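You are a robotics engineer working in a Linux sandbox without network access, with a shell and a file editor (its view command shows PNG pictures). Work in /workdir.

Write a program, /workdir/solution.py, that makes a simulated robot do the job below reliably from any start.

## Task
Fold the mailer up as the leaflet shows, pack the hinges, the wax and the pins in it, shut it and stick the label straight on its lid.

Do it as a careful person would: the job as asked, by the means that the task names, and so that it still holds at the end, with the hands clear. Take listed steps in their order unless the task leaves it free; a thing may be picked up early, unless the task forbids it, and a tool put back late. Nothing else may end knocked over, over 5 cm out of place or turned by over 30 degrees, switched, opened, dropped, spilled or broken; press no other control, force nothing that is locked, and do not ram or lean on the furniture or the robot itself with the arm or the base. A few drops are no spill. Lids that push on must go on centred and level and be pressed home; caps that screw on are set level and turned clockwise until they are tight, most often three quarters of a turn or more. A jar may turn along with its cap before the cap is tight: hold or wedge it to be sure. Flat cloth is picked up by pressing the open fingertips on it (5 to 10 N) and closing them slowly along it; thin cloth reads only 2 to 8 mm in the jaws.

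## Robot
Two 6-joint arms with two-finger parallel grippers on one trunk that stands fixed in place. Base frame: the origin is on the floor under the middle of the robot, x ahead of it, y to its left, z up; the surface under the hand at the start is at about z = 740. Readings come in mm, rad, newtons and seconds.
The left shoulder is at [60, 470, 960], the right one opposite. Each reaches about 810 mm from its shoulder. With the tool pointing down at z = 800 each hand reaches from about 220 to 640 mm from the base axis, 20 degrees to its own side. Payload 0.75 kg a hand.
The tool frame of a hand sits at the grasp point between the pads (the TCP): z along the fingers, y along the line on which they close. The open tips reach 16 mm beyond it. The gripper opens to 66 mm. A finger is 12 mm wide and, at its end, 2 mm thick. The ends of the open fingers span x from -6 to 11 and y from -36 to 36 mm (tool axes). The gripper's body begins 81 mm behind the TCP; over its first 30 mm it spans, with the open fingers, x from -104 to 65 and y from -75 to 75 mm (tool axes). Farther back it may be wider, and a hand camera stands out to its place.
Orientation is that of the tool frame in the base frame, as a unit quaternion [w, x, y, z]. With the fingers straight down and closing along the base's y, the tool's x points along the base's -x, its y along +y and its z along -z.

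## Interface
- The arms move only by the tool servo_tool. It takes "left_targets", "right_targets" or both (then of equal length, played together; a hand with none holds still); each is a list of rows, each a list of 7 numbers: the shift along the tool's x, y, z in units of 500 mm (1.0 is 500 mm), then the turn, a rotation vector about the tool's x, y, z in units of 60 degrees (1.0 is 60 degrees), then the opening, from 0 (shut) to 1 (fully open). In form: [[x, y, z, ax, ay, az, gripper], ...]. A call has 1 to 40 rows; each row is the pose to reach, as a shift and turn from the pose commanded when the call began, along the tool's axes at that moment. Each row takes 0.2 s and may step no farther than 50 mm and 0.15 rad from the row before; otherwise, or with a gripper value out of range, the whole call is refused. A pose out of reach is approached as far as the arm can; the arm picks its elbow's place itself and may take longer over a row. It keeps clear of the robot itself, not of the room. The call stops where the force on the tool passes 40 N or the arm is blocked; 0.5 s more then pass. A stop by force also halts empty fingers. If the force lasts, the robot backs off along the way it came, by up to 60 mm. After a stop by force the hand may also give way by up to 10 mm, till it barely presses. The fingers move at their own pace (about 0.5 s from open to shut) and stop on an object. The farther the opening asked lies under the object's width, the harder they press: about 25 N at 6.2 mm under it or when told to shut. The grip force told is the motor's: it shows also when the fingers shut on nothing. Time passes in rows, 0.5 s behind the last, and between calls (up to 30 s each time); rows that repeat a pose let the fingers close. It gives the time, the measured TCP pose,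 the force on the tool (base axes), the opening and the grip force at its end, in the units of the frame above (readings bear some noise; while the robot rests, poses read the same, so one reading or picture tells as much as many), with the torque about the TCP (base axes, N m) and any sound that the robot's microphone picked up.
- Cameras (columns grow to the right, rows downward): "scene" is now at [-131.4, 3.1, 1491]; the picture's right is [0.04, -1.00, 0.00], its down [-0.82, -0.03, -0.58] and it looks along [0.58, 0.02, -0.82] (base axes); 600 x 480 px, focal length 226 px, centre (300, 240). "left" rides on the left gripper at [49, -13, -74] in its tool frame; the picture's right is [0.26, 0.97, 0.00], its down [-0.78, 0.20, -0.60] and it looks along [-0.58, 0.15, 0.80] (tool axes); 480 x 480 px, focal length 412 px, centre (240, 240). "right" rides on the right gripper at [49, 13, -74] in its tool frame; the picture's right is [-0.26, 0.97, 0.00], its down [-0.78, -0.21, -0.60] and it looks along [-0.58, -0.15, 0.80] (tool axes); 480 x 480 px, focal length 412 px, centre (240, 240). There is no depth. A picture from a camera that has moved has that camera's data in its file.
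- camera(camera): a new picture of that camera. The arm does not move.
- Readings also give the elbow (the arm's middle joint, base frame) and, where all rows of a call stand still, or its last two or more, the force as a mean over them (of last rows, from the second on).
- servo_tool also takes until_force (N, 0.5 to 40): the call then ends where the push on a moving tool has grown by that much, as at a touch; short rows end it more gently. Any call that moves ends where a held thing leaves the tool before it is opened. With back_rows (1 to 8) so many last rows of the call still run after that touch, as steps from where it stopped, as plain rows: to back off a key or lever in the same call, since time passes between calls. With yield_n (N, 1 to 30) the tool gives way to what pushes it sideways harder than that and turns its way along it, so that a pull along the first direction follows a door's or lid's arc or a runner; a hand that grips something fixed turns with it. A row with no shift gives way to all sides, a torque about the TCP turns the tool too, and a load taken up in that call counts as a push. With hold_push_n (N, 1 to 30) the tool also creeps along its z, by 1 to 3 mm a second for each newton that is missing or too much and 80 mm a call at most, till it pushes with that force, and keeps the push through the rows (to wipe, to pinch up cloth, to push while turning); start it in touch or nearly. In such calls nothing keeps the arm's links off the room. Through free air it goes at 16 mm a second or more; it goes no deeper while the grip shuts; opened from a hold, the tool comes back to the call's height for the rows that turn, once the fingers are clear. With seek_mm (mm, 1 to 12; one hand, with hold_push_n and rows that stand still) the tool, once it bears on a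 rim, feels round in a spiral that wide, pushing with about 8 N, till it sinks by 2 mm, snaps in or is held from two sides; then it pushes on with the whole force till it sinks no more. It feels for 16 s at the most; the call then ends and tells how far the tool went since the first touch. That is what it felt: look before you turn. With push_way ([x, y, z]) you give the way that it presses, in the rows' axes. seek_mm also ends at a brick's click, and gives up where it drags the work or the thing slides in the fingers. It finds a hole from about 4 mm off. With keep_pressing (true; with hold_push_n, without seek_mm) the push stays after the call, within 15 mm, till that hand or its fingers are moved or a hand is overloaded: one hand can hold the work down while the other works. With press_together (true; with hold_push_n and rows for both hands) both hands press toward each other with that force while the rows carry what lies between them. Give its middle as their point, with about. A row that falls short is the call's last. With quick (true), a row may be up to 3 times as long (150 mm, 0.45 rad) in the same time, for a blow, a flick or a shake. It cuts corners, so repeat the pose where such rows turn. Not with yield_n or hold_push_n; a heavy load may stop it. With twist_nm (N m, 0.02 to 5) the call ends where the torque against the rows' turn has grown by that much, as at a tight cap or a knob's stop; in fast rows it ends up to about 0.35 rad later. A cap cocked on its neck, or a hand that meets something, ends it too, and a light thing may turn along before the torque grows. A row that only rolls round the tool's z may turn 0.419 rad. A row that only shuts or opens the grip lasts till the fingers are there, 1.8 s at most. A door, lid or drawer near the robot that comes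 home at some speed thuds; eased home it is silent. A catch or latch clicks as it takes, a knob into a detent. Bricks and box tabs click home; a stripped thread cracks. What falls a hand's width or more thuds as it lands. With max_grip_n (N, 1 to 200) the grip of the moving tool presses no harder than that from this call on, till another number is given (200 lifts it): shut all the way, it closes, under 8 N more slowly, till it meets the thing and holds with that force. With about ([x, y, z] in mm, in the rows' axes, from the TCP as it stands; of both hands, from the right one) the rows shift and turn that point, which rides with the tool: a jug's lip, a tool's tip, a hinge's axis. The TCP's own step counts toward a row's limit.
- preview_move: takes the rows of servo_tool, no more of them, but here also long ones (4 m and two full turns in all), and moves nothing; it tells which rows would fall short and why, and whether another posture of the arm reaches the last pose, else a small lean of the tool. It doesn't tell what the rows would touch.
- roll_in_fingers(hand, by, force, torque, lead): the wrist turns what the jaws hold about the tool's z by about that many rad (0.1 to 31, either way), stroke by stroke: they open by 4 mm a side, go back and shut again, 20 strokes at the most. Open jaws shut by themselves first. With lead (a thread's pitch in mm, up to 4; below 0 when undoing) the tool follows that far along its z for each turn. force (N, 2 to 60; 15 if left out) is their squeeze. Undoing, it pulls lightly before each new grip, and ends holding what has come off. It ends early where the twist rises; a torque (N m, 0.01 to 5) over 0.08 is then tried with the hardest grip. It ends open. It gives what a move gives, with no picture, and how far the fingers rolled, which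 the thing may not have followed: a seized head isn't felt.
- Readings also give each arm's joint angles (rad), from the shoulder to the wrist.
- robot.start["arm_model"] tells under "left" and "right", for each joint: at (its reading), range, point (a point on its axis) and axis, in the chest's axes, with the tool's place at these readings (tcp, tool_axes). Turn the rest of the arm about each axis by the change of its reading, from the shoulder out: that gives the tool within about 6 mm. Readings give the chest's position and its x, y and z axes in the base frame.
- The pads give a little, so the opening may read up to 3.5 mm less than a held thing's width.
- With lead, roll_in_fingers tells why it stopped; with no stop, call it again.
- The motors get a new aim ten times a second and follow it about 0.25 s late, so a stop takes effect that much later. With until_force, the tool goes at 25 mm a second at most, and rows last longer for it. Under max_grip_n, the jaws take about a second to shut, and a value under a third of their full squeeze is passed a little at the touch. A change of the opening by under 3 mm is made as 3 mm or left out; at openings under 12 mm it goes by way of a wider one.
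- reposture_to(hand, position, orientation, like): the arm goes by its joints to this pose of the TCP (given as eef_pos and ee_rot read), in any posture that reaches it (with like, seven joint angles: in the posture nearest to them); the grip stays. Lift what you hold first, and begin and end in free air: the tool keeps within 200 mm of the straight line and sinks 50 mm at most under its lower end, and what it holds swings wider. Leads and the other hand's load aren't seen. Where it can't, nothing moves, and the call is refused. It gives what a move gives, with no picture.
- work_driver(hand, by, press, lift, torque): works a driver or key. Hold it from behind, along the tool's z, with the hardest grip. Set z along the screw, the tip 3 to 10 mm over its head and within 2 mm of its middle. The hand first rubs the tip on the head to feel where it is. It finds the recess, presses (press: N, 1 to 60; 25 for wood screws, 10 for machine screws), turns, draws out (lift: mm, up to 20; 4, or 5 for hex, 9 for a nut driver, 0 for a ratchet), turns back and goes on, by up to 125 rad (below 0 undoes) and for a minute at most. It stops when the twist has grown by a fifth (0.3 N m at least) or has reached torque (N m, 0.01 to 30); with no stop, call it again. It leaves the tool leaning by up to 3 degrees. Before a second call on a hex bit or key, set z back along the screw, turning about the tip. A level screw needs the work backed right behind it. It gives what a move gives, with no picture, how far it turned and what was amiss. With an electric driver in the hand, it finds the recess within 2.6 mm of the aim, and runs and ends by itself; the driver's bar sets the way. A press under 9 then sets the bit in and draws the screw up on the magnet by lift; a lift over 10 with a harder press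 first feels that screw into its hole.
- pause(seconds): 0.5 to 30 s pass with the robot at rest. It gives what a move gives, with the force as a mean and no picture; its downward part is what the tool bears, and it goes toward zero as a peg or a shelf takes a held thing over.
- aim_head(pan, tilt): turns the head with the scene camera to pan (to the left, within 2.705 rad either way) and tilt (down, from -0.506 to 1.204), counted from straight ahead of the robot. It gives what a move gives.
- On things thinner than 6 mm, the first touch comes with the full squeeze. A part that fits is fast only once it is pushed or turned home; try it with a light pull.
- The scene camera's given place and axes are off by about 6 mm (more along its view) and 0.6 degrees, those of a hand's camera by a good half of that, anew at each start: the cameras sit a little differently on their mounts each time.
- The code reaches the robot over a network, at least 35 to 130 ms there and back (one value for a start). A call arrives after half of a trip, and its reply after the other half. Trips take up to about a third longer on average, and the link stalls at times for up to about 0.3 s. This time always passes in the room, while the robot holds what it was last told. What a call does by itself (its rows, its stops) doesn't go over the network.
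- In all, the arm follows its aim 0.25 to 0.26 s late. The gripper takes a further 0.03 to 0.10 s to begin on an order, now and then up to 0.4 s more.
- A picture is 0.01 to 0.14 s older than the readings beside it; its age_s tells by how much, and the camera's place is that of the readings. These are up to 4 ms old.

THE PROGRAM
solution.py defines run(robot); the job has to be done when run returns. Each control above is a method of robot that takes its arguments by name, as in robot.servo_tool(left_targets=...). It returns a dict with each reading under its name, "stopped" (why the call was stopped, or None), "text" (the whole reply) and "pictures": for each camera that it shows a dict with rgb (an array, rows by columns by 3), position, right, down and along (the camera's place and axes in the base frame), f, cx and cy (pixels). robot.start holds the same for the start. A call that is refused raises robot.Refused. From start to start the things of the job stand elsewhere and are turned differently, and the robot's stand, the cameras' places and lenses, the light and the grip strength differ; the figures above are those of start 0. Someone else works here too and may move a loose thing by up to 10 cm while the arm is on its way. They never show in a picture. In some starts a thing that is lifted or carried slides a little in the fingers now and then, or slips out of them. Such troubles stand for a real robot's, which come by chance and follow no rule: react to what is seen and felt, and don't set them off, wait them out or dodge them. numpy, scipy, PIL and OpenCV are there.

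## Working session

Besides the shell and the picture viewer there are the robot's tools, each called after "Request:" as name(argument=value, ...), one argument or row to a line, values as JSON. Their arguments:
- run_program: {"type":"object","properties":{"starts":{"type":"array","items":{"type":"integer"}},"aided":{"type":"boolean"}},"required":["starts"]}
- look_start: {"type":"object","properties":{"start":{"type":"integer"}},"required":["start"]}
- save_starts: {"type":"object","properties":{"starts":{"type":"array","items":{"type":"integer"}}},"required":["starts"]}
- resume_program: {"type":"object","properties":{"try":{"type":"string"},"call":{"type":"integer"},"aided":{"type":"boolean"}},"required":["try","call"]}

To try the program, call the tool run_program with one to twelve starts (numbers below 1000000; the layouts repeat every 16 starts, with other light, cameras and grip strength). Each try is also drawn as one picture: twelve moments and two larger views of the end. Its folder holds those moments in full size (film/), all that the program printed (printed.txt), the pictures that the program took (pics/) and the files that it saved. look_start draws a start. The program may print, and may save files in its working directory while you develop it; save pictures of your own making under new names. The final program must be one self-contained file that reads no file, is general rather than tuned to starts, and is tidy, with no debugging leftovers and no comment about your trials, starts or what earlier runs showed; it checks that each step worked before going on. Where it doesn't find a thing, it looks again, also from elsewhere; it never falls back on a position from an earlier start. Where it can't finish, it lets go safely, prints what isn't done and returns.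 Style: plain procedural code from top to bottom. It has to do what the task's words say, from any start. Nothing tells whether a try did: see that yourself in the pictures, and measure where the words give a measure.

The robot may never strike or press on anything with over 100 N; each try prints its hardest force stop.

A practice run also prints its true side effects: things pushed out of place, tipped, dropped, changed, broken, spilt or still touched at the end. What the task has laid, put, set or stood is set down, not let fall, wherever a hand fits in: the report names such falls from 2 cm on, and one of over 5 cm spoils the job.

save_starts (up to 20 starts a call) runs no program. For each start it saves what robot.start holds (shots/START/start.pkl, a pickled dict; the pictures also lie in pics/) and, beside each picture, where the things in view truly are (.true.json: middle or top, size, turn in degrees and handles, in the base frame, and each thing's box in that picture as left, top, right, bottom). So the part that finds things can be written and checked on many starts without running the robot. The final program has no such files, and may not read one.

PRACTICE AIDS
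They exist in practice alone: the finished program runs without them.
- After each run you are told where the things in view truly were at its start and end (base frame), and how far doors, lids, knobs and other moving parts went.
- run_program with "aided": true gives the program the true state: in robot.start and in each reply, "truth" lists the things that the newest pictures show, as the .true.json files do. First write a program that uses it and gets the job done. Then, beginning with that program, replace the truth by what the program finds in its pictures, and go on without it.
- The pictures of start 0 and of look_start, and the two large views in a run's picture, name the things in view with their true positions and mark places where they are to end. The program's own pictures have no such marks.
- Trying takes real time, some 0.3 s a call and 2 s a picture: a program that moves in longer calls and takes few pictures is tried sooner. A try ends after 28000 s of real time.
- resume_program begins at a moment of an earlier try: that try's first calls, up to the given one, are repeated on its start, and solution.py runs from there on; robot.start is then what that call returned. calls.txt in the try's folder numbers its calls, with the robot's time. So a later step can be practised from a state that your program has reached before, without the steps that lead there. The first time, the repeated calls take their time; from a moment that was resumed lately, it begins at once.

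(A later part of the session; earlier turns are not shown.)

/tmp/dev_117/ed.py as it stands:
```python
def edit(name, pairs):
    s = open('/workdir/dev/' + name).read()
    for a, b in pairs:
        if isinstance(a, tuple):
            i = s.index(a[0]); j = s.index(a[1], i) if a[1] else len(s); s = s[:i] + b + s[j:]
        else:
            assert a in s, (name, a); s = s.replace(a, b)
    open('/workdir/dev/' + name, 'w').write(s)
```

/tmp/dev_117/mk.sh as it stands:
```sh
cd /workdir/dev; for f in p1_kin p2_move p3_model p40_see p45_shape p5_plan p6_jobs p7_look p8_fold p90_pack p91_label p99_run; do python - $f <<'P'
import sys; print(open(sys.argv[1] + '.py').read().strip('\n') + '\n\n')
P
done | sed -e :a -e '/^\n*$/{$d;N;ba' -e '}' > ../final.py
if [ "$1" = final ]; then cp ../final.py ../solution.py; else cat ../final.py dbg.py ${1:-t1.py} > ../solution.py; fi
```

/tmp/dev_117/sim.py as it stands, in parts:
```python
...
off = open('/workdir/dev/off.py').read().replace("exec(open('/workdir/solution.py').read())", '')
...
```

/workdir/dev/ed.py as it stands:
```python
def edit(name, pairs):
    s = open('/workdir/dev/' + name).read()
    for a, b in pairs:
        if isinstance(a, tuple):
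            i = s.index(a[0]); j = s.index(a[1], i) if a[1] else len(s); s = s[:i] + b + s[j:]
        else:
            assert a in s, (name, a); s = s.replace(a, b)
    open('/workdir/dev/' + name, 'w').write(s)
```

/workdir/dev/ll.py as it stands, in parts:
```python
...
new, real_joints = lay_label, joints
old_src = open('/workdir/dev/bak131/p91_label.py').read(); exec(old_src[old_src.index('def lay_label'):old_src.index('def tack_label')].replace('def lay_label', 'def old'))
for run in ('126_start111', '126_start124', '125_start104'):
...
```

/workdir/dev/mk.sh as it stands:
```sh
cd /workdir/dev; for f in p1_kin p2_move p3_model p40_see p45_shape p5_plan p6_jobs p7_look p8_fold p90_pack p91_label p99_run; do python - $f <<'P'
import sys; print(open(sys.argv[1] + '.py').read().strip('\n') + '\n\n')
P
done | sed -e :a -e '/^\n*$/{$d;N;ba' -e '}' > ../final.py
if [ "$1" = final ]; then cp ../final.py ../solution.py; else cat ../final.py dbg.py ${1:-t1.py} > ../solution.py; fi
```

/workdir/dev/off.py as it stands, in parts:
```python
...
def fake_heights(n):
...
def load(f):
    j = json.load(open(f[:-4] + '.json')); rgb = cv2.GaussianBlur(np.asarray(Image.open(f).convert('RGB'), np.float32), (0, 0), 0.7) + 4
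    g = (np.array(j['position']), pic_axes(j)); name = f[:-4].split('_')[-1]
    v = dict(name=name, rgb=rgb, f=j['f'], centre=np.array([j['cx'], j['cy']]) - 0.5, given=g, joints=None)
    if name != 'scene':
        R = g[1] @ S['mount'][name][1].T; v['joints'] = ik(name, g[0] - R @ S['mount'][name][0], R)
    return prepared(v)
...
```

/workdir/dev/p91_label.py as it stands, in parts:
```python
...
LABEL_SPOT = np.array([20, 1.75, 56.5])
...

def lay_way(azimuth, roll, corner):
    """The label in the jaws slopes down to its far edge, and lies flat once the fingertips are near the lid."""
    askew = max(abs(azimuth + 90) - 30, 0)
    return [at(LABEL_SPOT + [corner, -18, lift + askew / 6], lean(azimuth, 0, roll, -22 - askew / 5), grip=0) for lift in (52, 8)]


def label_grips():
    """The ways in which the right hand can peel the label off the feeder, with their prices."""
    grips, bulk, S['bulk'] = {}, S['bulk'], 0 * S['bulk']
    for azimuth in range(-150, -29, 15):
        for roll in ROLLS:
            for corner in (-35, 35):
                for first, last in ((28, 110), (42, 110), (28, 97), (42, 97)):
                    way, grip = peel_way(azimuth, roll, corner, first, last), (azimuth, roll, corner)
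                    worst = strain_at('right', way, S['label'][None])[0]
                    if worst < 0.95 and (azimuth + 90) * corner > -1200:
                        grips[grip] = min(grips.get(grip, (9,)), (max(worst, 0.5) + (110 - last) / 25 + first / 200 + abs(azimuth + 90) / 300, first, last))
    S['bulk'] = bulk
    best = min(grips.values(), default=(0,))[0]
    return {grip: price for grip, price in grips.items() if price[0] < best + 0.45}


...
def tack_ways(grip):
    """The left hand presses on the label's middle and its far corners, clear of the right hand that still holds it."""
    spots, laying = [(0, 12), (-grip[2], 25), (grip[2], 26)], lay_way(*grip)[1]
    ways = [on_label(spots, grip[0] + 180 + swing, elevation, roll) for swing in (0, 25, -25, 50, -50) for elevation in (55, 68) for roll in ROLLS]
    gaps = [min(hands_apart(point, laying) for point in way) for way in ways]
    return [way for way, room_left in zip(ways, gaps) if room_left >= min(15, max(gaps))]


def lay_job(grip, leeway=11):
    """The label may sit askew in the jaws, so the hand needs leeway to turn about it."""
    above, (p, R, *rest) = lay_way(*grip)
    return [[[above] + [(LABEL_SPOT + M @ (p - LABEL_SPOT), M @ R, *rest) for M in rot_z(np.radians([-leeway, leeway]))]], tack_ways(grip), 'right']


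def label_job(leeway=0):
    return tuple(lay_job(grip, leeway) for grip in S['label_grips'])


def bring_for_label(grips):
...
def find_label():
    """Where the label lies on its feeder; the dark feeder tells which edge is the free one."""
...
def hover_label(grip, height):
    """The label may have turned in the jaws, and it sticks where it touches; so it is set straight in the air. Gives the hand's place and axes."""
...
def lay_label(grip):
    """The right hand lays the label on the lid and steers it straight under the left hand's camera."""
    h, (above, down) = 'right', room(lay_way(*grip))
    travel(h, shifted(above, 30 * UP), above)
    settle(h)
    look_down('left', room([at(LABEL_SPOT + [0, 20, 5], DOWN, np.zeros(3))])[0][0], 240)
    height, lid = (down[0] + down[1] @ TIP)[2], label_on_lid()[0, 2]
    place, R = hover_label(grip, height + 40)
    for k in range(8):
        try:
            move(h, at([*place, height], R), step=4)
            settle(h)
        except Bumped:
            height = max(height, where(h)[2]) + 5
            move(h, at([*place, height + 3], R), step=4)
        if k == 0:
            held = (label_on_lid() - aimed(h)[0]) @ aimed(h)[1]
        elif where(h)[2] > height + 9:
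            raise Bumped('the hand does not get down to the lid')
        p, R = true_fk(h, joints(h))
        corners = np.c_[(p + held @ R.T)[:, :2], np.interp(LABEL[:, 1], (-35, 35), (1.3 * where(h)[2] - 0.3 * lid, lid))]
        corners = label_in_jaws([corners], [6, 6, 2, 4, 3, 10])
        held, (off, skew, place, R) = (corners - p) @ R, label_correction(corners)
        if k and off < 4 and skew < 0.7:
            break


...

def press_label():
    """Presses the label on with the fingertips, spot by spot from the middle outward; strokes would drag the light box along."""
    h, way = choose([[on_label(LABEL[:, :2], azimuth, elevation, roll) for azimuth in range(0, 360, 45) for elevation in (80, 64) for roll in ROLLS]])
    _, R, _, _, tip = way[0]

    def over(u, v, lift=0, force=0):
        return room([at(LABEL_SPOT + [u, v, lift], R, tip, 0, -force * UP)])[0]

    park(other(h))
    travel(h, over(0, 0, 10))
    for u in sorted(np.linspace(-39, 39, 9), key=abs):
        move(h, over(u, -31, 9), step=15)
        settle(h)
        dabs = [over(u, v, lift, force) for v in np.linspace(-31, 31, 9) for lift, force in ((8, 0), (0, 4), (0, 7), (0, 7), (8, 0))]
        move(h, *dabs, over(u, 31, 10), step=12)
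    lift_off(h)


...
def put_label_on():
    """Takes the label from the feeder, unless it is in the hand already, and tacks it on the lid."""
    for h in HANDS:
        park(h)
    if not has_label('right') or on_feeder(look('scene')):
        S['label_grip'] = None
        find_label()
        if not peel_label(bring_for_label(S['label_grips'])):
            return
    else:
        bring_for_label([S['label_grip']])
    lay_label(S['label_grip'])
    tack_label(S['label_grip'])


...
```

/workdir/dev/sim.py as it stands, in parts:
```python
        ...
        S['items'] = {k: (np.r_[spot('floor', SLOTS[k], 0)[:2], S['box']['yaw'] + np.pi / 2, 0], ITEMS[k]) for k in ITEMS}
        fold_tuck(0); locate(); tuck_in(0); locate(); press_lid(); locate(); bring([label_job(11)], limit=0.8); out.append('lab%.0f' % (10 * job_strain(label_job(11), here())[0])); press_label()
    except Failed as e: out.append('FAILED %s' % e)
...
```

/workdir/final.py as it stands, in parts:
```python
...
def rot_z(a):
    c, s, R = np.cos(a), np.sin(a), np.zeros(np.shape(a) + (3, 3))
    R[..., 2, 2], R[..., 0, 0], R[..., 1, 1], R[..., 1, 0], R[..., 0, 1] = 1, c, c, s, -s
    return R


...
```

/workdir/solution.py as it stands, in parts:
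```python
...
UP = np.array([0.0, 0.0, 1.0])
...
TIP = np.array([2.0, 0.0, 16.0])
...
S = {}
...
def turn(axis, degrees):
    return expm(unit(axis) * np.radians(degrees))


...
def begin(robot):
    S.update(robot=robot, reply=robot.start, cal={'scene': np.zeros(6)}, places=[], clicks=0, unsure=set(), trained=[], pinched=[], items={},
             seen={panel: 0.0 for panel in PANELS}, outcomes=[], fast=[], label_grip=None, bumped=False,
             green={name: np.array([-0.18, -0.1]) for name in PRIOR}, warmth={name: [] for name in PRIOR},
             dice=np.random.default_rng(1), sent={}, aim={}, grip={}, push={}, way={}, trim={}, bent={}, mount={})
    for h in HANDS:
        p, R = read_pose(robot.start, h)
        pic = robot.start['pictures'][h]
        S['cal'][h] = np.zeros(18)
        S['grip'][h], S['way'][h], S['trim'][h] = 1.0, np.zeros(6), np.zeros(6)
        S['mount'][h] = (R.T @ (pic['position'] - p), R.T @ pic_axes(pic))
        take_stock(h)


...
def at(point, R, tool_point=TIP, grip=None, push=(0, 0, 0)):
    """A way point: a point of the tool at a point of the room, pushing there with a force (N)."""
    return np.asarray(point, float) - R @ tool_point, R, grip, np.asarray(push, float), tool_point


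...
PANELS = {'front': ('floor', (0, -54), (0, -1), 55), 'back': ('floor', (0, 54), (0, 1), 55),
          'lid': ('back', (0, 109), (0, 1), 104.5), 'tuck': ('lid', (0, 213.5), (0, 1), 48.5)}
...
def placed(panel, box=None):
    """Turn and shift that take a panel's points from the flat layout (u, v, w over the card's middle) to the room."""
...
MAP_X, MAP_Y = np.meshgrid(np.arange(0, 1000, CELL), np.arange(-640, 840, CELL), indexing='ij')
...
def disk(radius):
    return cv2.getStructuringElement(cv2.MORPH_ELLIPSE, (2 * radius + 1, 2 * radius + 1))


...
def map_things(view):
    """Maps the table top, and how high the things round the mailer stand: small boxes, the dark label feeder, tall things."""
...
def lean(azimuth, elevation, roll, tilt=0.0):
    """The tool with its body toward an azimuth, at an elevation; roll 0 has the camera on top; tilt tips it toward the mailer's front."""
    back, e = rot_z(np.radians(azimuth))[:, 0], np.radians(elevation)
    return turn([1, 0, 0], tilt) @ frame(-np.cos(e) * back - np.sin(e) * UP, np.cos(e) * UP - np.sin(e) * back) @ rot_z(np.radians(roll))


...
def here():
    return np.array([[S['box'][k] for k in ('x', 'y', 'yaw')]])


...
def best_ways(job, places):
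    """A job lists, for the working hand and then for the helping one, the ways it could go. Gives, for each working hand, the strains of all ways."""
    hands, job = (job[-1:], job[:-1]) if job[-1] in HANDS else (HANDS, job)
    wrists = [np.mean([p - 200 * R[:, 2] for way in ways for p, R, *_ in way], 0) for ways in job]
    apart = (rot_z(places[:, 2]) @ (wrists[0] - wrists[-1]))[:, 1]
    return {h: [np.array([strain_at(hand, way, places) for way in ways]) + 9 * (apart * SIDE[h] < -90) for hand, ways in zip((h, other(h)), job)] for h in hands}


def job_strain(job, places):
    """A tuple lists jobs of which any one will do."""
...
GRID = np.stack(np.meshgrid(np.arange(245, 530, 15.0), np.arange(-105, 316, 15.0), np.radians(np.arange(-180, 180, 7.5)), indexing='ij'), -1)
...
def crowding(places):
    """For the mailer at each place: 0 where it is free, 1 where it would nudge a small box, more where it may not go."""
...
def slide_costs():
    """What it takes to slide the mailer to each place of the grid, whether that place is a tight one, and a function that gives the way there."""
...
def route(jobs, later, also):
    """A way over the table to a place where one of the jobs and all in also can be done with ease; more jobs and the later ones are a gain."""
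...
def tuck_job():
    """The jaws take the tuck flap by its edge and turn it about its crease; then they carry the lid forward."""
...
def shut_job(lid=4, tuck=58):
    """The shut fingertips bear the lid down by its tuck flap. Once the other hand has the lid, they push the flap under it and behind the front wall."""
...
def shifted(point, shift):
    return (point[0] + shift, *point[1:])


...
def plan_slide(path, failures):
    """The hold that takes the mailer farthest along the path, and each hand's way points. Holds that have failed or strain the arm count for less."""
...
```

```bash
cd /workdir/dev && grep -l "label_grip=None" p*.py && cat > /tmp/e2.py <<'E'
from ed import edit
import glob
edit('p91_label.py', [
('''    """The label may sit askew in the jaws, so the hand needs leeway to turn about it."""
    above, (p, R, *rest) = lay_way(*grip)
''', '''    """The label may sit askew in the jaws, so the hand needs leeway to turn about it. Once it has been seen there, the pose that it calls for counts."""
    above, down = lay_way(*grip)
    p, R, *rest = S['laying'] or down
'''),
('''    place, R = hover_label(grip, height + 40)
''', '''    place, R = hover_label(grip, height + 40)
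    M, origin = placed('floor')
    S['laying'] = at(M.T @ ([*place, height] - origin), M.T @ R, grip=0)
'''),
('''        S['label_grip'] = None
        find_label()
''', '''        S.update(label_grip=None, laying=None)
        find_label()
''')])
name = [f for f in glob.glob('p*.py') if 'label_grip=None, bumped' in open(f).read()][0]
edit(name, [('label_grip=None, bumped', 'label_grip=None, laying=None, bumped')])
E
PYTHONPATH=. python /tmp/e2.py && cd .. && sh dev/mk.sh final && diff solution.py dev/bak133/solution_final.py; sed -n '/^def drag/,/^def /p;/^def at(/,/^def /p;/^def look_over/,/^def /p' solution.py
cat > dev/reach2.py <<'E'
exec(open('/workdir/dev/off.py').read())
import gzip, os
np.set_printoptions(precision=2, suppress=True)
n = 11
fake_heights(n); H = S['heights']
S['heights'] = H * ((H > 40) | (MAP_Y > 470)); S['bulk'] = np.maximum(S['heights'], cv2.dilate(S['heights'] * (S['heights'] > 40), disk(5)))
S['trained'] = ['left', 'right']
S['box'].update({k: 90.0 for k in PANELS}); S['box'].update(x=336, y=76, yaw=np.radians(-38))
S['label'] = np.array([287, -235, np.radians(-72)]); S['label_grips'] = label_grips()
grip = (-30, -90, 35); S['label_grip'] = grip
for tw, tip in ((22, (42, -26)), (30, (42, -26)), (-22, (35, -18))):
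    p, R, *_ = lay_way(*grip)[1]; z = (p + R @ TIP)[2]
    S['laying'] = at([*(LABEL_SPOT[:2] + tip), z], turn(UP, tw) @ R, grip=0)
    for leeway in (11, 5, 0):
        job = (lay_job(grip, leeway),); t = time.time()
        path = route([job], (), ()); hold = len(path) > 1 and plan_slide(path, [])
        print(tw, leeway, 'here', job_strain(job, here()), 'to', path[-1] * [1, 1, 57.3], job_strain(job, path[-1:]), hold and (hold[1], {h: len(w) for h, w in hold[2].items()}, len(path)), round(time.time() - t, 1))
E
python dev/reach2.py
```

```text
p2_move.py
153c153
<              seen={panel: 0.0 for panel in PANELS}, outcomes=[], fast=[], label_grip=None, laying=None, bumped=False,
---
>              seen={panel: 0.0 for panel in PANELS}, outcomes=[], fast=[], label_grip=None, bumped=False,
2143,2145c2143,2144
<     """The label may sit askew in the jaws, so the hand needs leeway to turn about it. Once it has been seen there, the pose that it calls for counts."""
<     above, down = lay_way(*grip)
<     p, R, *rest = S['laying'] or down
---
>     """The label may sit askew in the jaws, so the hand needs leeway to turn about it."""
>     above, (p, R, *rest) = lay_way(*grip)
2277,2278d2275
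<     M, origin = placed('floor')
<     S['laying'] = at(M.T @ ([*place, height] - origin), M.T @ R, grip=0)
2344c2341
<         S.update(label_grip=None, laying=None)
---
>         S['label_grip'] = None
def at(point, R, tool_point=TIP, grip=None, push=(0, 0, 0)):
    """A way point: a point of the tool at a point of the room, pushing there with a force (N)."""
    return np.asarray(point, float) - R @ tool_point, R, grip, np.asarray(push, float), tool_point


def trace(h, points, step, after=None):
def look_over():
    """Finds the mailer's place and the angles of its panels by a hand's camera. If it has strayed far, it looks at it anew there; if it fails, it searches more widely."""
    turns = 40
    for _ in range(6):
        box, points, before = S['box'], rims(S['box'])[0], here()[0]
        middles = [(points[RIM_OWNER == panel].mean(0) + points.mean(0)) / 2 for panel in PANELS if box[panel] != S['seen'][panel]]
        choices = {hand: viewpoints(hand, [spot('floor', 0, 15), points.mean(0)] + middles, (290, 400), 50) for hand in S['trained'] if not has_label(hand)}
        h = max(choices, key=lambda hand: len(choices[hand][0]))
        park(other(h))
        guesses = [dict(box, **angles) for angles in [{}] + S['outcomes'] + [S['seen']]]
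        if not len(choices[h][0]) or not make_out(telling_views(h, *(values[:120] for values in choices[h])), guesses):
            find_in_scene(turns, 250)
            turns = 180
        elif gap(here()[0], before) > 3:
            S['outcomes'].append({panel: box[panel] for panel in PANELS})
        else:
            S['seen'], S['outcomes'] = {panel: S['box'][panel] for panel in PANELS}, []
            return
    raise Failed('the mailer cannot be seen well enough')


def locate():
def drag(ways):
    """Fingertips press on the card and pull it along."""
    for h in HANDS:
        press_on(h, ways[h][0]) if h in ways else park(h)
    pulls = {h: [with_push(b, 5.5 * (b[0] - a[0]) / max(np.linalg.norm(b[0] - a[0]), 8) - 12 * UP) for a, b in zip(way, way[1:])] for h, way in ways.items()}
    count = len(next(iter(pulls.values())))
    for k in range(0, count - 1, 4):
        together({h: pull[k:min(k + 4, count - 1)] for h, pull in pulls.items()})
    follow({h: pull[-1:] for h, pull in pulls.items()}, 5)
    # A fingertip may have slipped into a slit and would lift the card, so the hands leave backward, one by one.
    backs = {h: way[0][0] - way[-1][0] for h, way in ways.items()}
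    for h in sorted(ways, key=lambda hand: backs[hand] @ crease('front')[1]):
        lift_off(h, aside=12 * backs[h] / max(np.linalg.norm(backs[h]), 20))


def carry_along(h, points):
22 11 here [2.53] to [320.   90.  -52.5] [0.94] ('fingers', {'left': 2}, 4) 1.3
22 5 here [2.56] to [320.   90.  -52.5] [0.48] ('fingers', {'left': 2}, 4) 1.2
22 0 here [1.45] to [335.  75. -45.] [0.76] ('fingers', {'left': 2}, 2) 1.3
30 11 here [2.62] to [336.  76. -38.] [2.62] False 1.3
30 5 here [2.53] to [320.   90.  -52.5] [0.98] ('fingers', {'left': 2}, 4) 1.2
30 0 here [2.55] to [320.   90.  -52.5] [0.61] ('fingers', {'left': 2}, 4) 1.2
-22 11 here [0.73] to [365.   90.  -37.5] [0.65] ('fingers', {'left': 3}, 3) 1.3
-22 5 here [0.57] to [350.   90.  -37.5] [0.53] ('fingers', {'left': 2}, 2) 1.2
-22 0 here [0.45] to [350.   90.  -37.5] [0.41] ('fingers', {'left': 2}, 2) 1.3
```

```bash
cd /workdir && cat >> dev/reach2.py <<'E'
p, R, *_ = lay_way(*grip)[1]; z = (p + R @ TIP)[2]
S['laying'] = at([*(LABEL_SPOT[:2] + (42, -26)), z], turn(UP, 22) @ R, grip=0)
cost, tight, _ = slide_costs(); cost = cost.reshape(GRID.shape[:3]); k = np.argmin(np.abs(GRID[0, 0, :, 2] - np.radians(-37.5)))
G = GRID[:9, :16, k]; np.set_printoptions(linewidth=200, precision=1)
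print(G[:, 0, 0], G[0, :, 1])
for leeway in (11, 5):
    T = best_ways(lay_job(grip, leeway), G.reshape(-1, 3))['right']
    print(T[0].min(0).reshape(G.shape[:2])); 
print(T[1].min(0).reshape(G.shape[:2])); print(cost[:9, :16, k].clip(0, 9999).astype(int))
print(crowding(G.reshape(-1, 3)).reshape(G.shape[:2]))
E
python dev/reach2.py | tail -n +10; sed -n '/^def crowding/,/^def /p' solution.py
```

```text
[245. 260. 275. 290. 305. 320. 335. 350. 365.] [-105.  -90.  -75.  -60.  -45.  -30.  -15.    0.   15.   30.   45.   60.   75.   90.  105.  120.]
[[9.  9.  9.  9.  9.  9.  9.  9.  9.  9.  9.  9.  1.  1.2 1.5 1.9]
 [9.  9.  9.  9.  9.  9.  9.  9.  9.  9.  9.  9.  1.2 1.5 1.9 2.6]
 [9.  9.  9.  9.  9.  9.  9.  9.  9.  9.  9.  9.  1.5 2.  2.6 2.5]
 [9.  9.  9.  9.  9.  9.  9.  9.  9.  9.  1.3 1.6 2.  2.6 2.5 2.5]
 [9.  9.  9.  9.  9.  9.  9.  9.  9.  1.4 1.7 2.2 2.6 2.5 2.5 2.5]
 [9.  9.  9.  9.  9.  9.  9.  9.  1.5 1.8 2.6 2.6 2.5 2.5 2.5 2.5]
 [9.  9.  9.  9.  9.  9.  1.4 1.7 2.1 2.6 2.6 2.5 2.5 2.5 2.5 2.7]
 [9.  9.  9.  9.  1.4 1.6 1.9 2.6 2.6 2.5 2.5 2.5 2.5 2.5 2.7 2.9]
 [9.  9.  1.4 1.6 1.8 2.4 2.6 2.5 2.5 2.5 2.5 2.5 2.6 2.7 2.9 3.1]]
[[9.  9.  9.  9.  9.  9.  9.  9.  9.  9.  9.  9.  0.6 0.7 0.9 1.1]
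 [9.  9.  9.  9.  9.  9.  9.  9.  9.  9.  9.  9.  0.8 0.9 1.1 1.3]
 [9.  9.  9.  9.  9.  9.  9.  9.  9.  9.  9.  9.  1.  1.1 1.3 1.7]
 [9.  9.  9.  9.  9.  9.  9.  9.  9.  9.  9.  9.  1.1 1.4 1.7 2.4]
 [9.  9.  9.  9.  9.  9.  9.  9.  9.  9.  9.  9.  1.4 1.8 2.6 2.6]
 [9.  9.  9.  9.  9.  9.  9.  9.  9.  9.  9.  1.5 1.9 2.6 2.6 2.5]
 [9.  9.  9.  9.  9.  9.  9.  9.  9.  1.4 1.6 2.1 2.6 2.5 2.5 2.5]
 [9.  9.  9.  9.  9.  9.  9.  9.  1.5 1.8 2.5 2.6 2.5 2.5 2.5 2.6]
 [9.  9.  9.  9.  9.  9.  1.4 1.7 2.1 2.6 2.6 2.5 2.5 2.5 2.6 2.6]]
[[0.7 0.6 0.5 0.3 0.2 0.1 0.2 0.1 0.1 0.2 0.2 0.2 0.2 0.2 0.1 0.1]
 [0.6 0.6 0.4 0.4 0.3 0.2 0.1 0.1 0.1 0.1 0.1 0.1 0.1 0.1 0.1 0.1]
 [0.6 0.6 0.5 0.4 0.3 0.3 0.2 0.1 0.1 0.1 0.1 0.1 0.1 0.1 0.1 0. ]
 [0.9 0.5 0.6 0.4 0.3 0.3 0.3 0.1 0.  0.  0.  0.  0.  0.  0.  0. ]
 [1.3 0.6 0.5 0.5 0.4 0.4 0.3 0.3 0.1 0.  0.  0.  0.  0.  0.  0. ]
 [1.5 0.6 0.6 0.5 0.5 0.4 0.4 0.3 0.3 0.1 0.  0.  0.  0.  0.  0. ]
 [0.7 0.6 0.7 0.5 0.5 0.4 0.4 0.3 0.2 0.3 0.2 0.  0.  0.  0.  0. ]
 [0.8 0.7 0.7 0.6 0.5 0.4 0.4 0.4 0.3 0.2 0.3 0.2 0.1 0.  0.  0. ]
 [0.9 0.8 0.7 0.7 0.6 0.5 0.4 0.4 0.4 0.3 0.2 0.2 0.2 0.1 0.  0. ]]
[[9999 9999 9999 9999 9999 9999 9999 9999 9999 9999 9999 9999 9999 9999 9999 9999]
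 [9999 9999 9999 9999 9999 9999 9999 9999 9999 9999 9999 9999 9999 9999 9999 9999]
 [9999 9999 9999 9999 9999 9999 9999 9999 9999 9999 9999 9999 9999 9999 9999 9999]
 [9999 9999 9999 9999 9999 9999 9999 9999 9999 9999 9999 9999 9999 9999 9999 9999]
 [9999 9999 9999 9999 9999 9999 9999 9999 9999 9999 9999 9999 9999 9999 9999 9999]
 [9999 9999 9999 9999 9999 9999 9999 9999 9999 9999 9999 9999 9999 9999 9999 9999]
 [9999 9999 9999 9999 9999   13    7    5    4    3    2    1    0    1    2    3]
 [9999 9999 9999 9999 1223   22    8    6    5    4    2    1    1    1    2    3]
 [9999 9999 9999 9999 1720 1218   17    7    5    4    3    2    2    2    3    4]]
[[100 100 100 100 100 100 100 100 100 100 100 100 100 100 100 100]
 [100 100 100 100 100 100 100 100 100 100 100 100 100 100 100 100]
 [100 100 100 100 100 100 100 100 100 100 100 100 100 100 100 100]
 [100 100 100 100 100 100 100 100 100 100 100 100 100 100 100 100]
 [100 100 100 100 100 100 100 100 100 100 100 100 100 100 100 100]
 [100 100 100 100 100 100 100 100 100 100 100 100 100 100 100 100]
 [100 100 100 100 100   0   0   0   0   0   0   0   0   0   0   0]
 [100 100 100 100   0   0   0   0   0   0   0   0   0   0   0   0]
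 [100 100 100 100   0   0   0   0   0   0   0   0   0   0   0   0]]
def crowding(places):
    """For the mailer at each place: 0 where it is free, 1 where it would nudge a small box, more where it may not go."""
    points = np.vstack([rims(at_origin(S['box']))[0][::5], [(u, v, TABLE) for u in (-104, 104) for v in (-60, 60)]])
    points = points @ rot_z(places[:, 2]).swapaxes(1, 2) + np.c_[places[:, :2], np.zeros(len(places))][:, None]
    things = height_at(points, S['heights'])
    things = np.where(points[..., 2] < TABLE + things + 8, things, 0).max(1)
    on_table = height_at(points[:, -4:], S['table']).all(1)
    return np.where((things > 40) | (points[..., 0] < np.where(points[..., 2] > TABLE + 60, 210, 140)).any(1) | ~on_table, 100, things > 0)


def slide_costs():
```

```bash
cd /workdir && grep -n "label_job" solution.py; cat > dev/twists.py <<'E'
import glob, json, numpy as np, cv2
from PIL import Image
tiles = []
for folder in sorted(glob.glob('runs/13[123]_start*') + glob.glob('runs/127_start139') + glob.glob('runs/126_start123'), key=lambda f: (int(f.split('start')[1]) % 16, f)):
    P = sorted(glob.glob(folder + '/pics/*.png'), key=lambda f: int(f.split('/')[-1].split('_')[0]))
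    num = [int(f.split('/')[-1].split('_')[0]) for f in P]
    ks = [k for k in range(int(0.8 * len(P)), len(P) - 1) if P[k].endswith('right.png') and P[k + 1].endswith('left.png') and 3 < num[k + 1] - num[k] < 10 and json.load(open(P[k][:-4] + '.json'))['position'][1] < -150]
    if not ks: continue
    im = cv2.resize(np.asarray(Image.open(P[ks[-1] + 1]).convert('RGB'))[40:440, 40:440], (220, 220)).copy()
    n = int(folder.split('start')[1]); cv2.putText(im, '%d L%d' % (n, n % 16), (4, 16), 0, 0.55, (255, 0, 0), 2); tiles.append(im)
while len(tiles) % 8: tiles.append(0 * tiles[0])
Image.fromarray(np.vstack([np.hstack(tiles[i:i + 8]) for i in range(0, len(tiles), 8)])).save('m.png')
E
python dev/twists.py
```

```text
1819:    wing = wings[bring([wing_job(wing[-1]) for wing in wings], [pack_job(), tuck_job(), shut_job(), label_job()])]
1838:    bring([tuck_job()], [label_job(11)], [shut_job(), label_job()] if S['box']['lid'] < -10 else [], limit=0.8)
2051:        bring([pack_job()], [tuck_job(), shut_job(), label_job()])
2149:def label_job(leeway=0):
```

View /workdir/m.png

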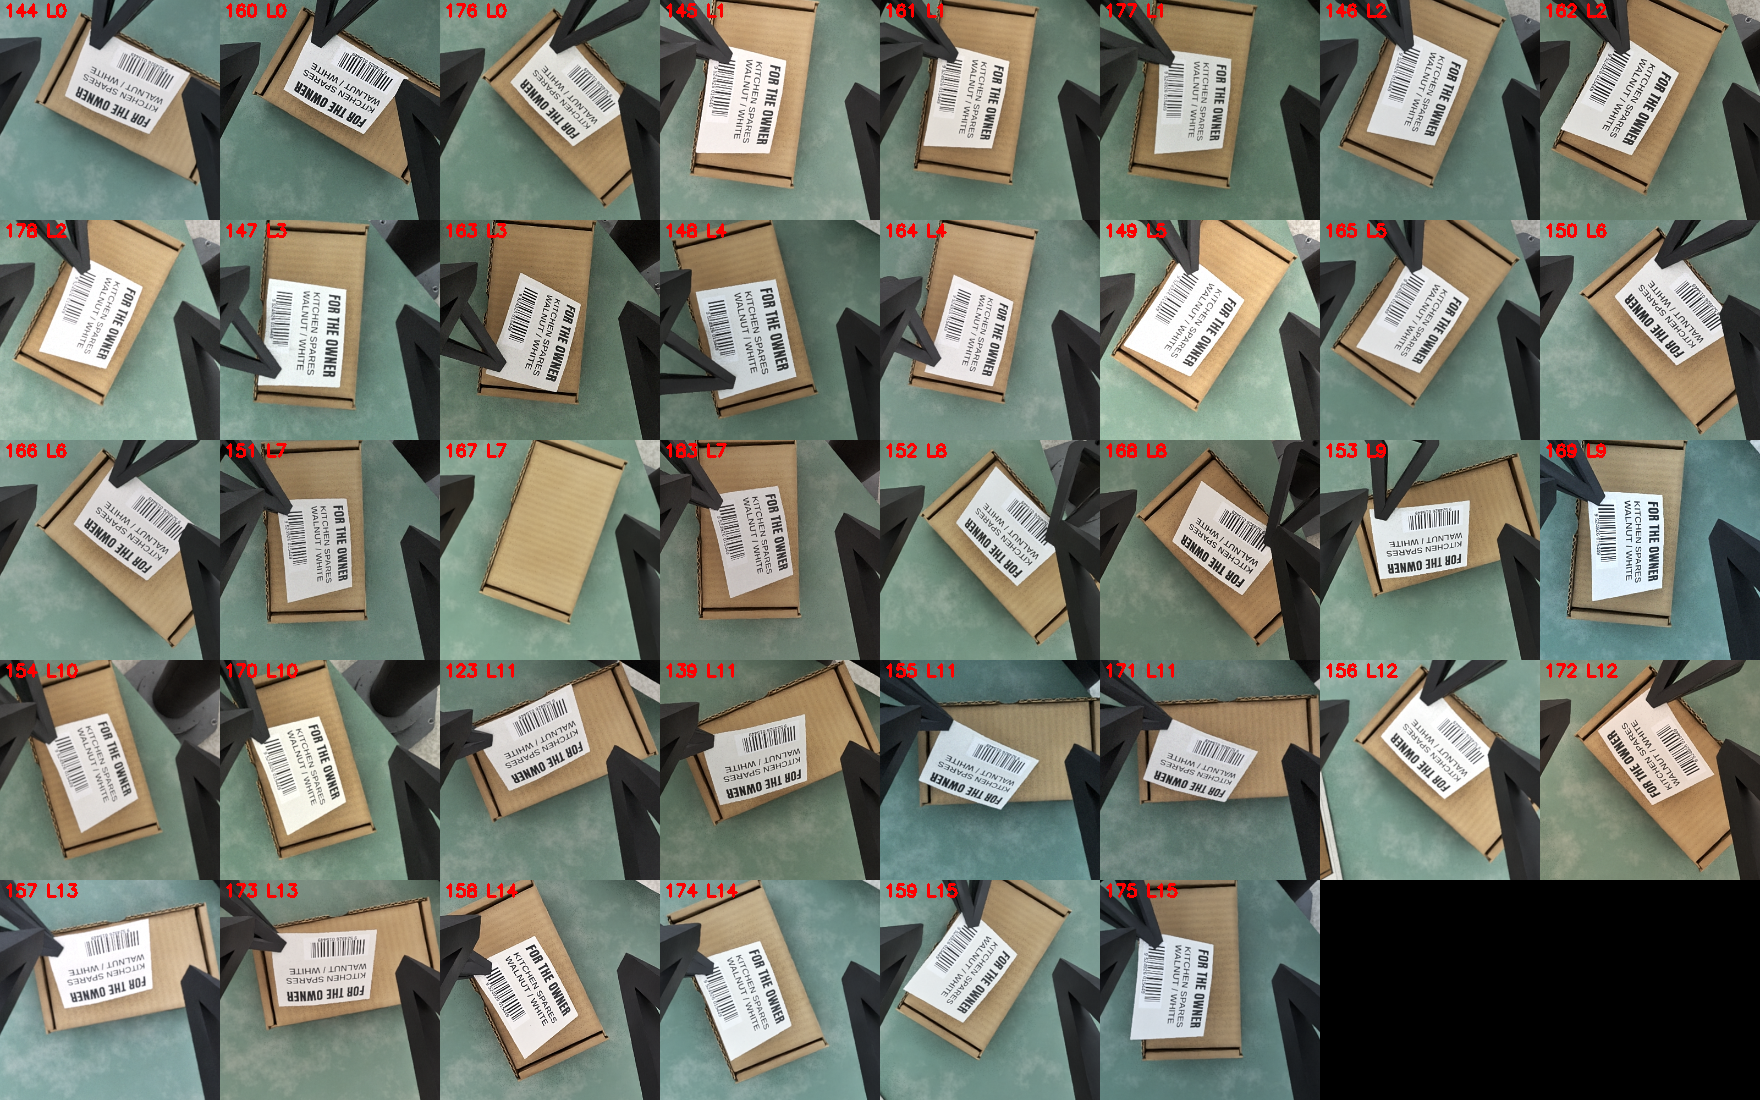

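```bash
cd /workdir/dev && cat > /tmp/e3.py <<'E'
from ed import edit
edit('p91_label.py', [(('def lay_job(', 'def label_job('), '''def lay_job(grip, leeway=11):
    """The label may sit askew in the jaws, so the hand needs leeway to turn about it.
    A slanting grip lets it swing one way; once it has been seen in the jaws, the pose that it calls for counts."""
    (above, down), slant = lay_way(*grip), grip[0] + 90
    (p, R, *rest), swing = (S['laying'], 0) if S['laying'] else (down, (slant - np.clip(slant, -30, 30)) / 2)
    turns = rot_z(np.radians([swing - leeway, swing + leeway]))
    return [[[above] + [(LABEL_SPOT + M @ (p - LABEL_SPOT), M @ R, *rest) for M in turns]], tack_ways(grip), 'right']


''')])
E
PYTHONPATH=. python /tmp/e3.py && cd .. && sh dev/mk.sh final && cmp final.py solution.py; cat > dev/grips.py <<'E'
exec(open('/workdir/dev/off.py').read())
for n in range(16):
    fake_heights(n); T = S['T']; S['bulk'] = S['heights']
    if 'label' not in T: print(n, 'no label'); continue
    S['label'] = np.r_[T['label']['centre'][:2], np.radians(T['label']['yaw'])]
    print(n, {g: round(float(p[0]), 2) for g, p in label_grips().items()})
E
sed -i "s/press_label()$/press_label()/; s/out.append('lab%.0f' % (10 \* job_strain(label_job(11), here())\[0\]))/out.append('lab%.0f@%.0f' % (10 * job_strain(label_job(11), here())[0], np.degrees(here()[0, 2])))/" dev/sim.py
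(OMP_NUM_THREADS=1 timeout 150 python dev/sim.py 11 13 | grep -v "^Next" | cut -c1-12,150-) & OMP_NUM_THREADS=1 python dev/grips.py; OMP_NUM_THREADS=1 timeout 100 python dev/sim.py 27 | grep -v "^Next"| cut -c1-12,150-; wait
```

```text
0 {(-105, 90, 35): 1.04, (-90, 90, 35): 0.64, (-75, 90, -35): 0.69, (-75, 90, 35): 0.69}
1 {(-120, 90, 35): 0.91, (-105, 90, -35): 1.05, (-105, 90, 35): 0.69, (-90, 90, -35): 0.78, (-90, 90, 35): 1.01, (-60, -90, 35): 1.13, (-45, -90, 35): 0.86, (-30, -90, 35): 0.84}
2 {(-150, 90, -35): 0.84, (-135, 90, -35): 0.79, (-120, 90, -35): 0.81, (-120, 90, 35): 0.91, (-75, -90, -35): 0.83, (-75, -90, 35): 1.0, (-60, -90, -35): 0.89}
3 {(-120, 90, 35): 0.9, (-105, 90, 35): 1.12, (-75, -90, -35): 1.17, (-75, -90, 35): 1.01, (-60, -90, -35): 0.97, (-60, -90, 35): 0.79, (-45, -90, 35): 0.79, (-30, -90, 35): 0.84}
4 {(-120, 90, -35): 1.06, (-120, 90, 35): 0.74, (-105, 90, -35): 0.69, (-105, 90, 35): 0.69, (-90, 90, -35): 0.64, (-90, 90, 35): 0.71, (-75, 90, -35): 0.82}
5 {(-120, 90, 35): 0.74, (-105, 90, -35): 0.69, (-105, 90, 35): 0.69, (-90, 90, -35): 0.64, (-90, 90, 35): 0.64, (-75, 90, -35): 0.98}
6 {(-120, 90, 35): 0.74, (-105, 90, -35): 0.69, (-105, 90, 35): 0.69, (-90, 90, -35): 0.64, (-90, 90, 35): 0.64, (-75, 90, -35): 0.69}
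7 {(-150, 90, -35): 0.85, (-135, 90, -35): 0.79, (-120, 90, -35): 0.74, (-120, 90, 35): 0.74, (-105, 90, -35): 0.69, (-105, 90, 35): 0.87, (-75, -90, 35): 1.11, (-60, -90, -35): 0.96, (-60, -90, 35): 0.83, (-45, -90, 35): 0.79, (-30, -90, 35): 0.84}
8 {(-150, 90, -35): 1.56, (-135, 90, -35): 1.46, (-120, 90, -35): 1.36, (-120, 90, 35): 1.35, (-105, 90, -35): 1.64, (-75, -90, -35): 1.44, (-75, -90, 35): 1.54, (-60, -90, -35): 1.5}
9 {(-135, 90, -35): 1.13, (-120, 90, -35): 0.88, (-120, 90, 35): 0.74, (-105, 90, -35): 0.69, (-105, 90, 35): 0.69, (-90, 90, -35): 0.9, (-60, -90, 35): 1.0, (-45, -90, 35): 0.8, (-30, -90, 35): 0.84}
10 {(-150, 90, -35): 0.91, (-135, 90, -35): 0.79, (-120, 90, -35): 0.81, (-120, 90, 35): 0.81, (-105, 90, -35): 0.97, (-75, -90, -35): 1.09, (-75, -90, 35): 0.85, (-60, -90, -35): 0.75, (-60, -90, 35): 0.74, (-45, -90, 35): 0.79, (-30, -90, 35): 0.84}
11 {(-30, -90, 35): 1.04}
12 {(-105, 90, 35): 0.69, (-90, 90, -35): 0.71, (-90, 90, 35): 0.64, (-75, 90, -35): 0.69, (-75, 90, 35): 0.86}
13 {(-45, -90, 35): 1.2, (-30, -90, 35): 0.84}
14 {(-150, 90, -35): 1.69, (-135, 90, -35): 1.58, (-120, 90, -35): 1.46, (-120, 90, 35): 1.41, (-105, 90, -35): 1.58, (-75, -90, -35): 1.5, (-75, -90, 35): 1.55, (-60, -90, -35): 1.51}
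15 {(-135, 90, -35): 1.13, (-90, 90, -35): 0.71}
27 95s 20 (455,45,-75) j>(455,45,-60) pinL4 j>(350,90,-105) earL7 earL7 j>(380,75,75) earL6 earL6 j>(380,240,83) j>(380,240,83) j>(380,240,83) squL0 j>(380,240,83) j>(380,240,83) rolR10 j>(335,240,-90) j>(335,240,-90) rolR8 j>(365,15,-135) winR6 j>(365,60,-60) winL4 pack j>(320,75,-53) tucL4 tucR11 preL0 lab5@-55 preL1
11 85s 17 (3 j>(455,45,-60) pinL4 j>(350,90,-105) earL5 earL5 j>(380,75,75) earL7 earL7 j>(380,240,83) j>(380,240,83) squL0 j>(380,240,83) rolR9 j>(335,240,-90) rolR9 j>(365,15,-135) winR6 j>(365,60,-60) winL6 pack j>(320,75,-53) tucL5 tucR10 preL0 f>(320,75,-53) lab6@-53 preL2
```

```bash
cd /workdir && cat > dev/trade.py <<'E'
exec(open('/workdir/dev/off.py').read())
import gzip, os
np.set_printoptions(precision=2, suppress=True, linewidth=200)
for n in (11, 13):
    fake_heights(n); H = S['heights']; T = S['T']
    S['heights'] = H * ((H > 40) | (MAP_Y > 470)); S['bulk'] = np.maximum(S['heights'], cv2.dilate(S['heights'] * (S['heights'] > 40), disk(5)))
    S['trained'] = ['left', 'right']
    S['box'].update({k: 90.0 for k in PANELS}); S['box'].update(x=336, y=76, yaw=np.radians(-38), lid=-30, tuck=20)
    S['label'] = np.r_[T['label']['centre'][:2], np.radians(T['label']['yaw'])]; S['label_grips'] = label_grips()
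    grip = (-30, -90, 35)
    for yaw in (-30, -37.5, -45, -52.5, -60):
        P = GRID[:, :, np.argmin(np.abs(GRID[0, 0, :, 2] - np.radians(yaw)))].reshape(-1, 3); P = P[crowding(P) == 0]
        a, b = job_strain(tuck_job(), P), job_strain(shut_job(), P)
        p, R, *_ = lay_way(*grip)[1]; z = (p + R @ TIP)[2]; L = []
        for tw, tip in ((0, (35, -18)), (11, (38, -22)), (22, (42, -26)), (28, (42, -26))):
            S['laying'] = at([*(LABEL_SPOT[:2] + tip), z], turn(UP, tw) @ R, grip=0); L.append(job_strain(lay_job(grip, 0), P))
        S['laying'] = None; L = np.array(L)
        for name, c in (('old', L[0]), ('new', job_strain(lay_job(grip, 0), P))):
            k = np.max([a, b, c], 0).argmin(); print(n, yaw, name, P[k, :2], 'tuck %.2f shut %.2f' % (a[k], b[k]), 'label', L[:, k])
E
python dev/trade.py; sed -n '/^def fold_tuck/,/^def press_lid/p' solution.py
```

```text
11 -30 old [365.  30.] tuck 0.62 shut 0.72 label [0.69 1.41 2.55 2.52]
11 -30 new [365. -15.] tuck 1.13 shut 0.53 label [0.4  0.95 1.95 2.55]
11 -37.5 old [380.   0.] tuck 0.65 shut 0.55 label [0.36 0.71 1.42 2.57]
11 -37.5 new [380. -15.] tuck 0.84 shut 0.58 label [9.   0.59 1.23 1.93]
11 -45 old [410. -15.] tuck 0.53 shut 0.63 label [0.62 0.62 1.09 1.62]
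11 -45 new [410. -30.] tuck 0.71 shut 0.49 label [0.62 0.62 0.98 1.42]
11 -52.5 old [440. -30.] tuck 0.43 shut 0.81 label [0.78 0.78 0.86 1.23]
11 -52.5 new [440. -30.] tuck 0.43 shut 0.81 label [0.78 0.78 0.86 1.23]
11 -60 old [455. -15.] tuck 0.55 shut 0.87 label [0.8  0.8  0.8  0.95]
11 -60 new [455. -15.] tuck 0.55 shut 0.87 label [0.8  0.8  0.8  0.95]
13 -30 old [350.  45.] tuck 0.57 shut 0.80 label [0.61 1.28 2.55 2.53]
13 -30 new [350.   0.] tuck 0.92 shut 1.29 label [9.   9.   1.68 2.56]
13 -37.5 old [365.  45.] tuck 0.46 shut 0.89 label [0.23 0.87 1.76 2.55]
13 -37.5 new [320.  75.] tuck 1.16 shut 1.07 label [0.05 0.54 1.17 1.85]
13 -45 old [365.  45.] tuck 0.43 shut 0.94 label [0.17 9.   9.   1.3 ]
13 -45 new [365.  45.] tuck 0.43 shut 0.94 label [0.17 9.   9.   1.3 ]
13 -52.5 old [365.  45.] tuck 0.46 shut 0.88 label [0.27 9.   9.   9.  ]
13 -52.5 new [365.  45.] tuck 0.46 shut 0.88 label [0.27 9.   9.   9.  ]
13 -60 old [380.  45.] tuck 0.54 shut 1.00 label [0.37 9.   9.   9.  ]
13 -60 new [380.  45.] tuck 0.54 shut 1.00 label [0.37 9.   9.   9.  ]
def fold_tuck(_):
    """The last step at which the mailer can still be moved, so its place has to suit those that follow."""
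    bring([tuck_job()], [label_job(11)], [shut_job(), label_job()] if S['box']['lid'] < -10 else [], limit=0.8)
    h, way = choose(tuck_job())
    points = room(way)
    park(other(h))
    turn_flap(h, points[:7])
    stroke(h, points[7:])
    move(h, with_push(points[-1], 0 * UP))
    jaws(h, 30)
    move(h, with_push(with_grip(backed(points[-1], 55), 30), 0 * UP))
    expect({'lid': 3.0, 'tuck': 58.0})


def lid_still_up(before, after):
    """Of two pictures from one place: the share that looks the same, where the open lid stood and a half shut one would not."""
    was, should = (paint(after, dict(S['box'], **angles))[0] for angles in (S['seen'], {'lid': 47.0, 'tuck': 68.0}))
    gone = (was > 0) & (before['card'] > 0.5) & (cv2.dilate(should, disk(8)) == 0)
    return ((np.abs(after['shade'] - before['shade']) < 0.12) & (after['card'] > 0.5))[gone].sum() / (gone.sum() + 150)


def tuck_in(_):
    """One hand holds the lid half shut while the other bends the flap under it; then the lid is rocked down with the flap behind the front wall."""
    h, way, cradle = choose(shut_job(S['box']['lid'], S['box']['tuck']))
    g, points, cradle = other(h), room(way), room(cradle)
    park(h)
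    travel(g, backed(cradle[0], 110))
    travel(h, points[0])
    settle(h)
    before = evidence(look(g))
    expect({'lid': 86.0, 'tuck': 88.0}, {'lid': 51.0, 'tuck': 54.0}, {'lid': 28.0, 'tuck': 58.0})
    stroke(h, points[1:5])
    if lid_still_up(before, evidence(look(g))) > 0.6:
        raise Bumped('the lid has slipped from the fingertips')
    move(g, backed(cradle[0], 12), step=12)
    settle(g)
    move(g, cradle[0], step=4)
    move(h, points[5], step=6)
    follow({h: points[6:9], g: cradle[:1] * 3}, 14)
    follow({h: [with_push(point, S['push'][h]) for point in points[9:]], g: [with_push(point, S['push'][g]) for point in cradle[1:4]]}, 10)
    together({h: [with_push(backed(points[-1], 40), 0 * UP)], g: [with_push(cradle[3], S['push'][g] * UP)]})
    stroke(g, [with_push(point, S['push'][g] * 10 / max(np.linalg.norm(S['push'][g]), 10)) for point in cradle[4:]], 8)
    move(g, backed(cradle[-1], 30))
    park(g)


def press_lid(_=None):
```

```bash
cd /workdir/dev && cat > /tmp/e4.py <<'E'
from ed import edit
old = open('bak133/p91_label.py').read()
job = old[old.index('def lay_job('):old.index('def label_job(')]
edit('p91_label.py', [(('def lay_job(', 'def label_job('), job),
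(('def lay_way(', 'def label_grips('), '''def lay_way(azimuth, roll, corner):
    """The label in the jaws slopes down to its far edge, and lies flat once the fingertips are near the lid.
    Once it has been seen in the jaws, the pose that it calls for counts."""
    askew = max(abs(azimuth + 90) - 30, 0)
    down = S['laying'] or at(LABEL_SPOT + [corner, -18, 8 + askew / 6], lean(azimuth, 0, roll, -22 - askew / 5), grip=0)
    return [shifted(down, 44 * UP), down]


''')])
E
PYTHONPATH=. python /tmp/e4.py && cd .. && sh dev/mk.sh final && diff solution.py dev/bak133/solution_final.py; sed -n '/^def shifted/,/^def /p' solution.py
cat > dev/reach3.py <<'E'
exec(open('/workdir/dev/off.py').read())
import gzip, os
np.set_printoptions(precision=2, suppress=True)
for source in ('fake', 'seen'):
    fake_heights(11); H = S['heights']
    S['heights'] = H * ((H > 40) | (MAP_Y > 470)); S['bulk'] = np.maximum(S['heights'], cv2.dilate(S['heights'] * (S['heights'] > 40), disk(5)))
    S['trained'] = ['left', 'right']
    S['box'].update({k: 90.0 for k in PANELS}); S['box'].update(x=336, y=76, yaw=np.radians(-38))
    S['label'] = np.array([287, -235, np.radians(-72)])
    if source == 'seen':
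        map_things(load('runs/133_start171/pics/1642_scene.png'))
    S['label_grips'] = label_grips()
    grip = (-30, -90, 35); S['label_grip'] = grip; tack_ways(grip); p, R, *_ = lay_way(*grip)[1]; z = (p + R @ TIP)[2]
    for tw, tip in ((22, (42, -26)), (30, (42, -26))):
        S['laying'] = at([*(LABEL_SPOT[:2] + tip), z], turn(UP, tw) @ R, grip=0)
        for leeway in (11, 5, 0):
            job = (lay_job(grip, leeway),)
            path = route([job], (), ()); hold = len(path) > 1 and plan_slide(path, [])
            print(source, tw, leeway, 'here', job_strain(job, here()), 'to', path[-1] * [1, 1, 57.3], job_strain(job, path[-1:]), hold and (hold[1], {h: len(w) for h, w in hold[2].items()}, len(path)))
E
python dev/reach3.py
```

```text
153c153
<              seen={panel: 0.0 for panel in PANELS}, outcomes=[], fast=[], label_grip=None, laying=None, bumped=False,
---
>              seen={panel: 0.0 for panel in PANELS}, outcomes=[], fast=[], label_grip=None, bumped=False,
2107,2108c2107
<     """The label in the jaws slopes down to its far edge, and lies flat once the fingertips are near the lid.
<     Once it has been seen in the jaws, the pose that it calls for counts."""
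---
>     """The label in the jaws slopes down to its far edge, and lies flat once the fingertips are near the lid."""
2110,2111c2109
<     down = S['laying'] or at(LABEL_SPOT + [corner, -18, 8 + askew / 6], lean(azimuth, 0, roll, -22 - askew / 5), grip=0)
<     return [shifted(down, 44 * UP), down]
---
>     return [at(LABEL_SPOT + [corner, -18, lift + askew / 6], lean(azimuth, 0, roll, -22 - askew / 5), grip=0) for lift in (52, 8)]
2278,2279d2275
<     M, origin = placed('floor')
<     S['laying'] = at(M.T @ ([*place, height] - origin), M.T @ R, grip=0)
2345c2341
<         S.update(label_grip=None, laying=None)
---
>         S['label_grip'] = None
def shifted(point, shift):
    return (point[0] + shift, *point[1:])


def backed(point, distance):
fake 22 11 here [2.53] to [320.   90.  -52.5] [0.94] ('fingers', {'left': 2}, 4)
fake 22 5 here [2.56] to [320.   90.  -52.5] [0.48] ('fingers', {'left': 2}, 4)
fake 22 0 here [1.45] to [350.    0.  -37.5] [0.89] ('fingers', {'left': 6}, 6)
fake 30 11 here [2.62] to [336.  76. -38.] [2.62] False
fake 30 5 here [2.53] to [320.   90.  -52.5] [0.98] ('fingers', {'left': 2}, 4)
fake 30 0 here [2.55] to [365. -15. -45.] [0.87] ('fingers', {'left': 8}, 8)
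seen 22 11 here [2.53] to [320.   90.  -52.5] [0.94] ('fingers', {'left': 2}, 4)
seen 22 5 here [2.56] to [320.   90.  -52.5] [0.48] ('fingers', {'left': 2}, 4)
seen 22 0 here [1.45] to [335.  75. -45.] [0.76] ('fingers', {'left': 2}, 2)
seen 30 11 here [2.62] to [336.  76. -38.] [2.62] False
seen 30 5 here [2.53] to [320.   90.  -52.5] [0.98] ('fingers', {'left': 2}, 4)
seen 30 0 here [2.55] to [320.   90.  -52.5] [0.61] ('fingers', {'left': 2}, 4)
```

```bash
cd /workdir && mkdir -p dev/untested_retry && cp dev/p*.py dev/untested_retry/ && cp dev/bak133/p[0-9]*.py dev/ && cp dev/bak133/solution_final.py solution.py && cmp solution.py runs/133_start183/solution.py && echo "identical to the tested version"; python -m py_compile solution.py && echo compiles; grep -nE "open\(|pickle|np\.load|imread|imwrite|\.save\(|truth|^import|^from" solution.py; grep -niE "\b(trial|layout|batch|debug|practice)\b|start [0-9]" solution.py
```

```text
identical to the tested version
compiles
1:from functools import lru_cache
3:import numpy as np
4:import cv2
5:from scipy.ndimage import map_coordinates, uniform_filter
6:from scipy.optimize import least_squares
7:from scipy.spatial import cKDTree
8:from scipy.spatial.transform import Rotation as Rot
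371:    """Turn and shift that take a panel's points from the flat layout (u, v, w over the card's middle) to the room."""
```

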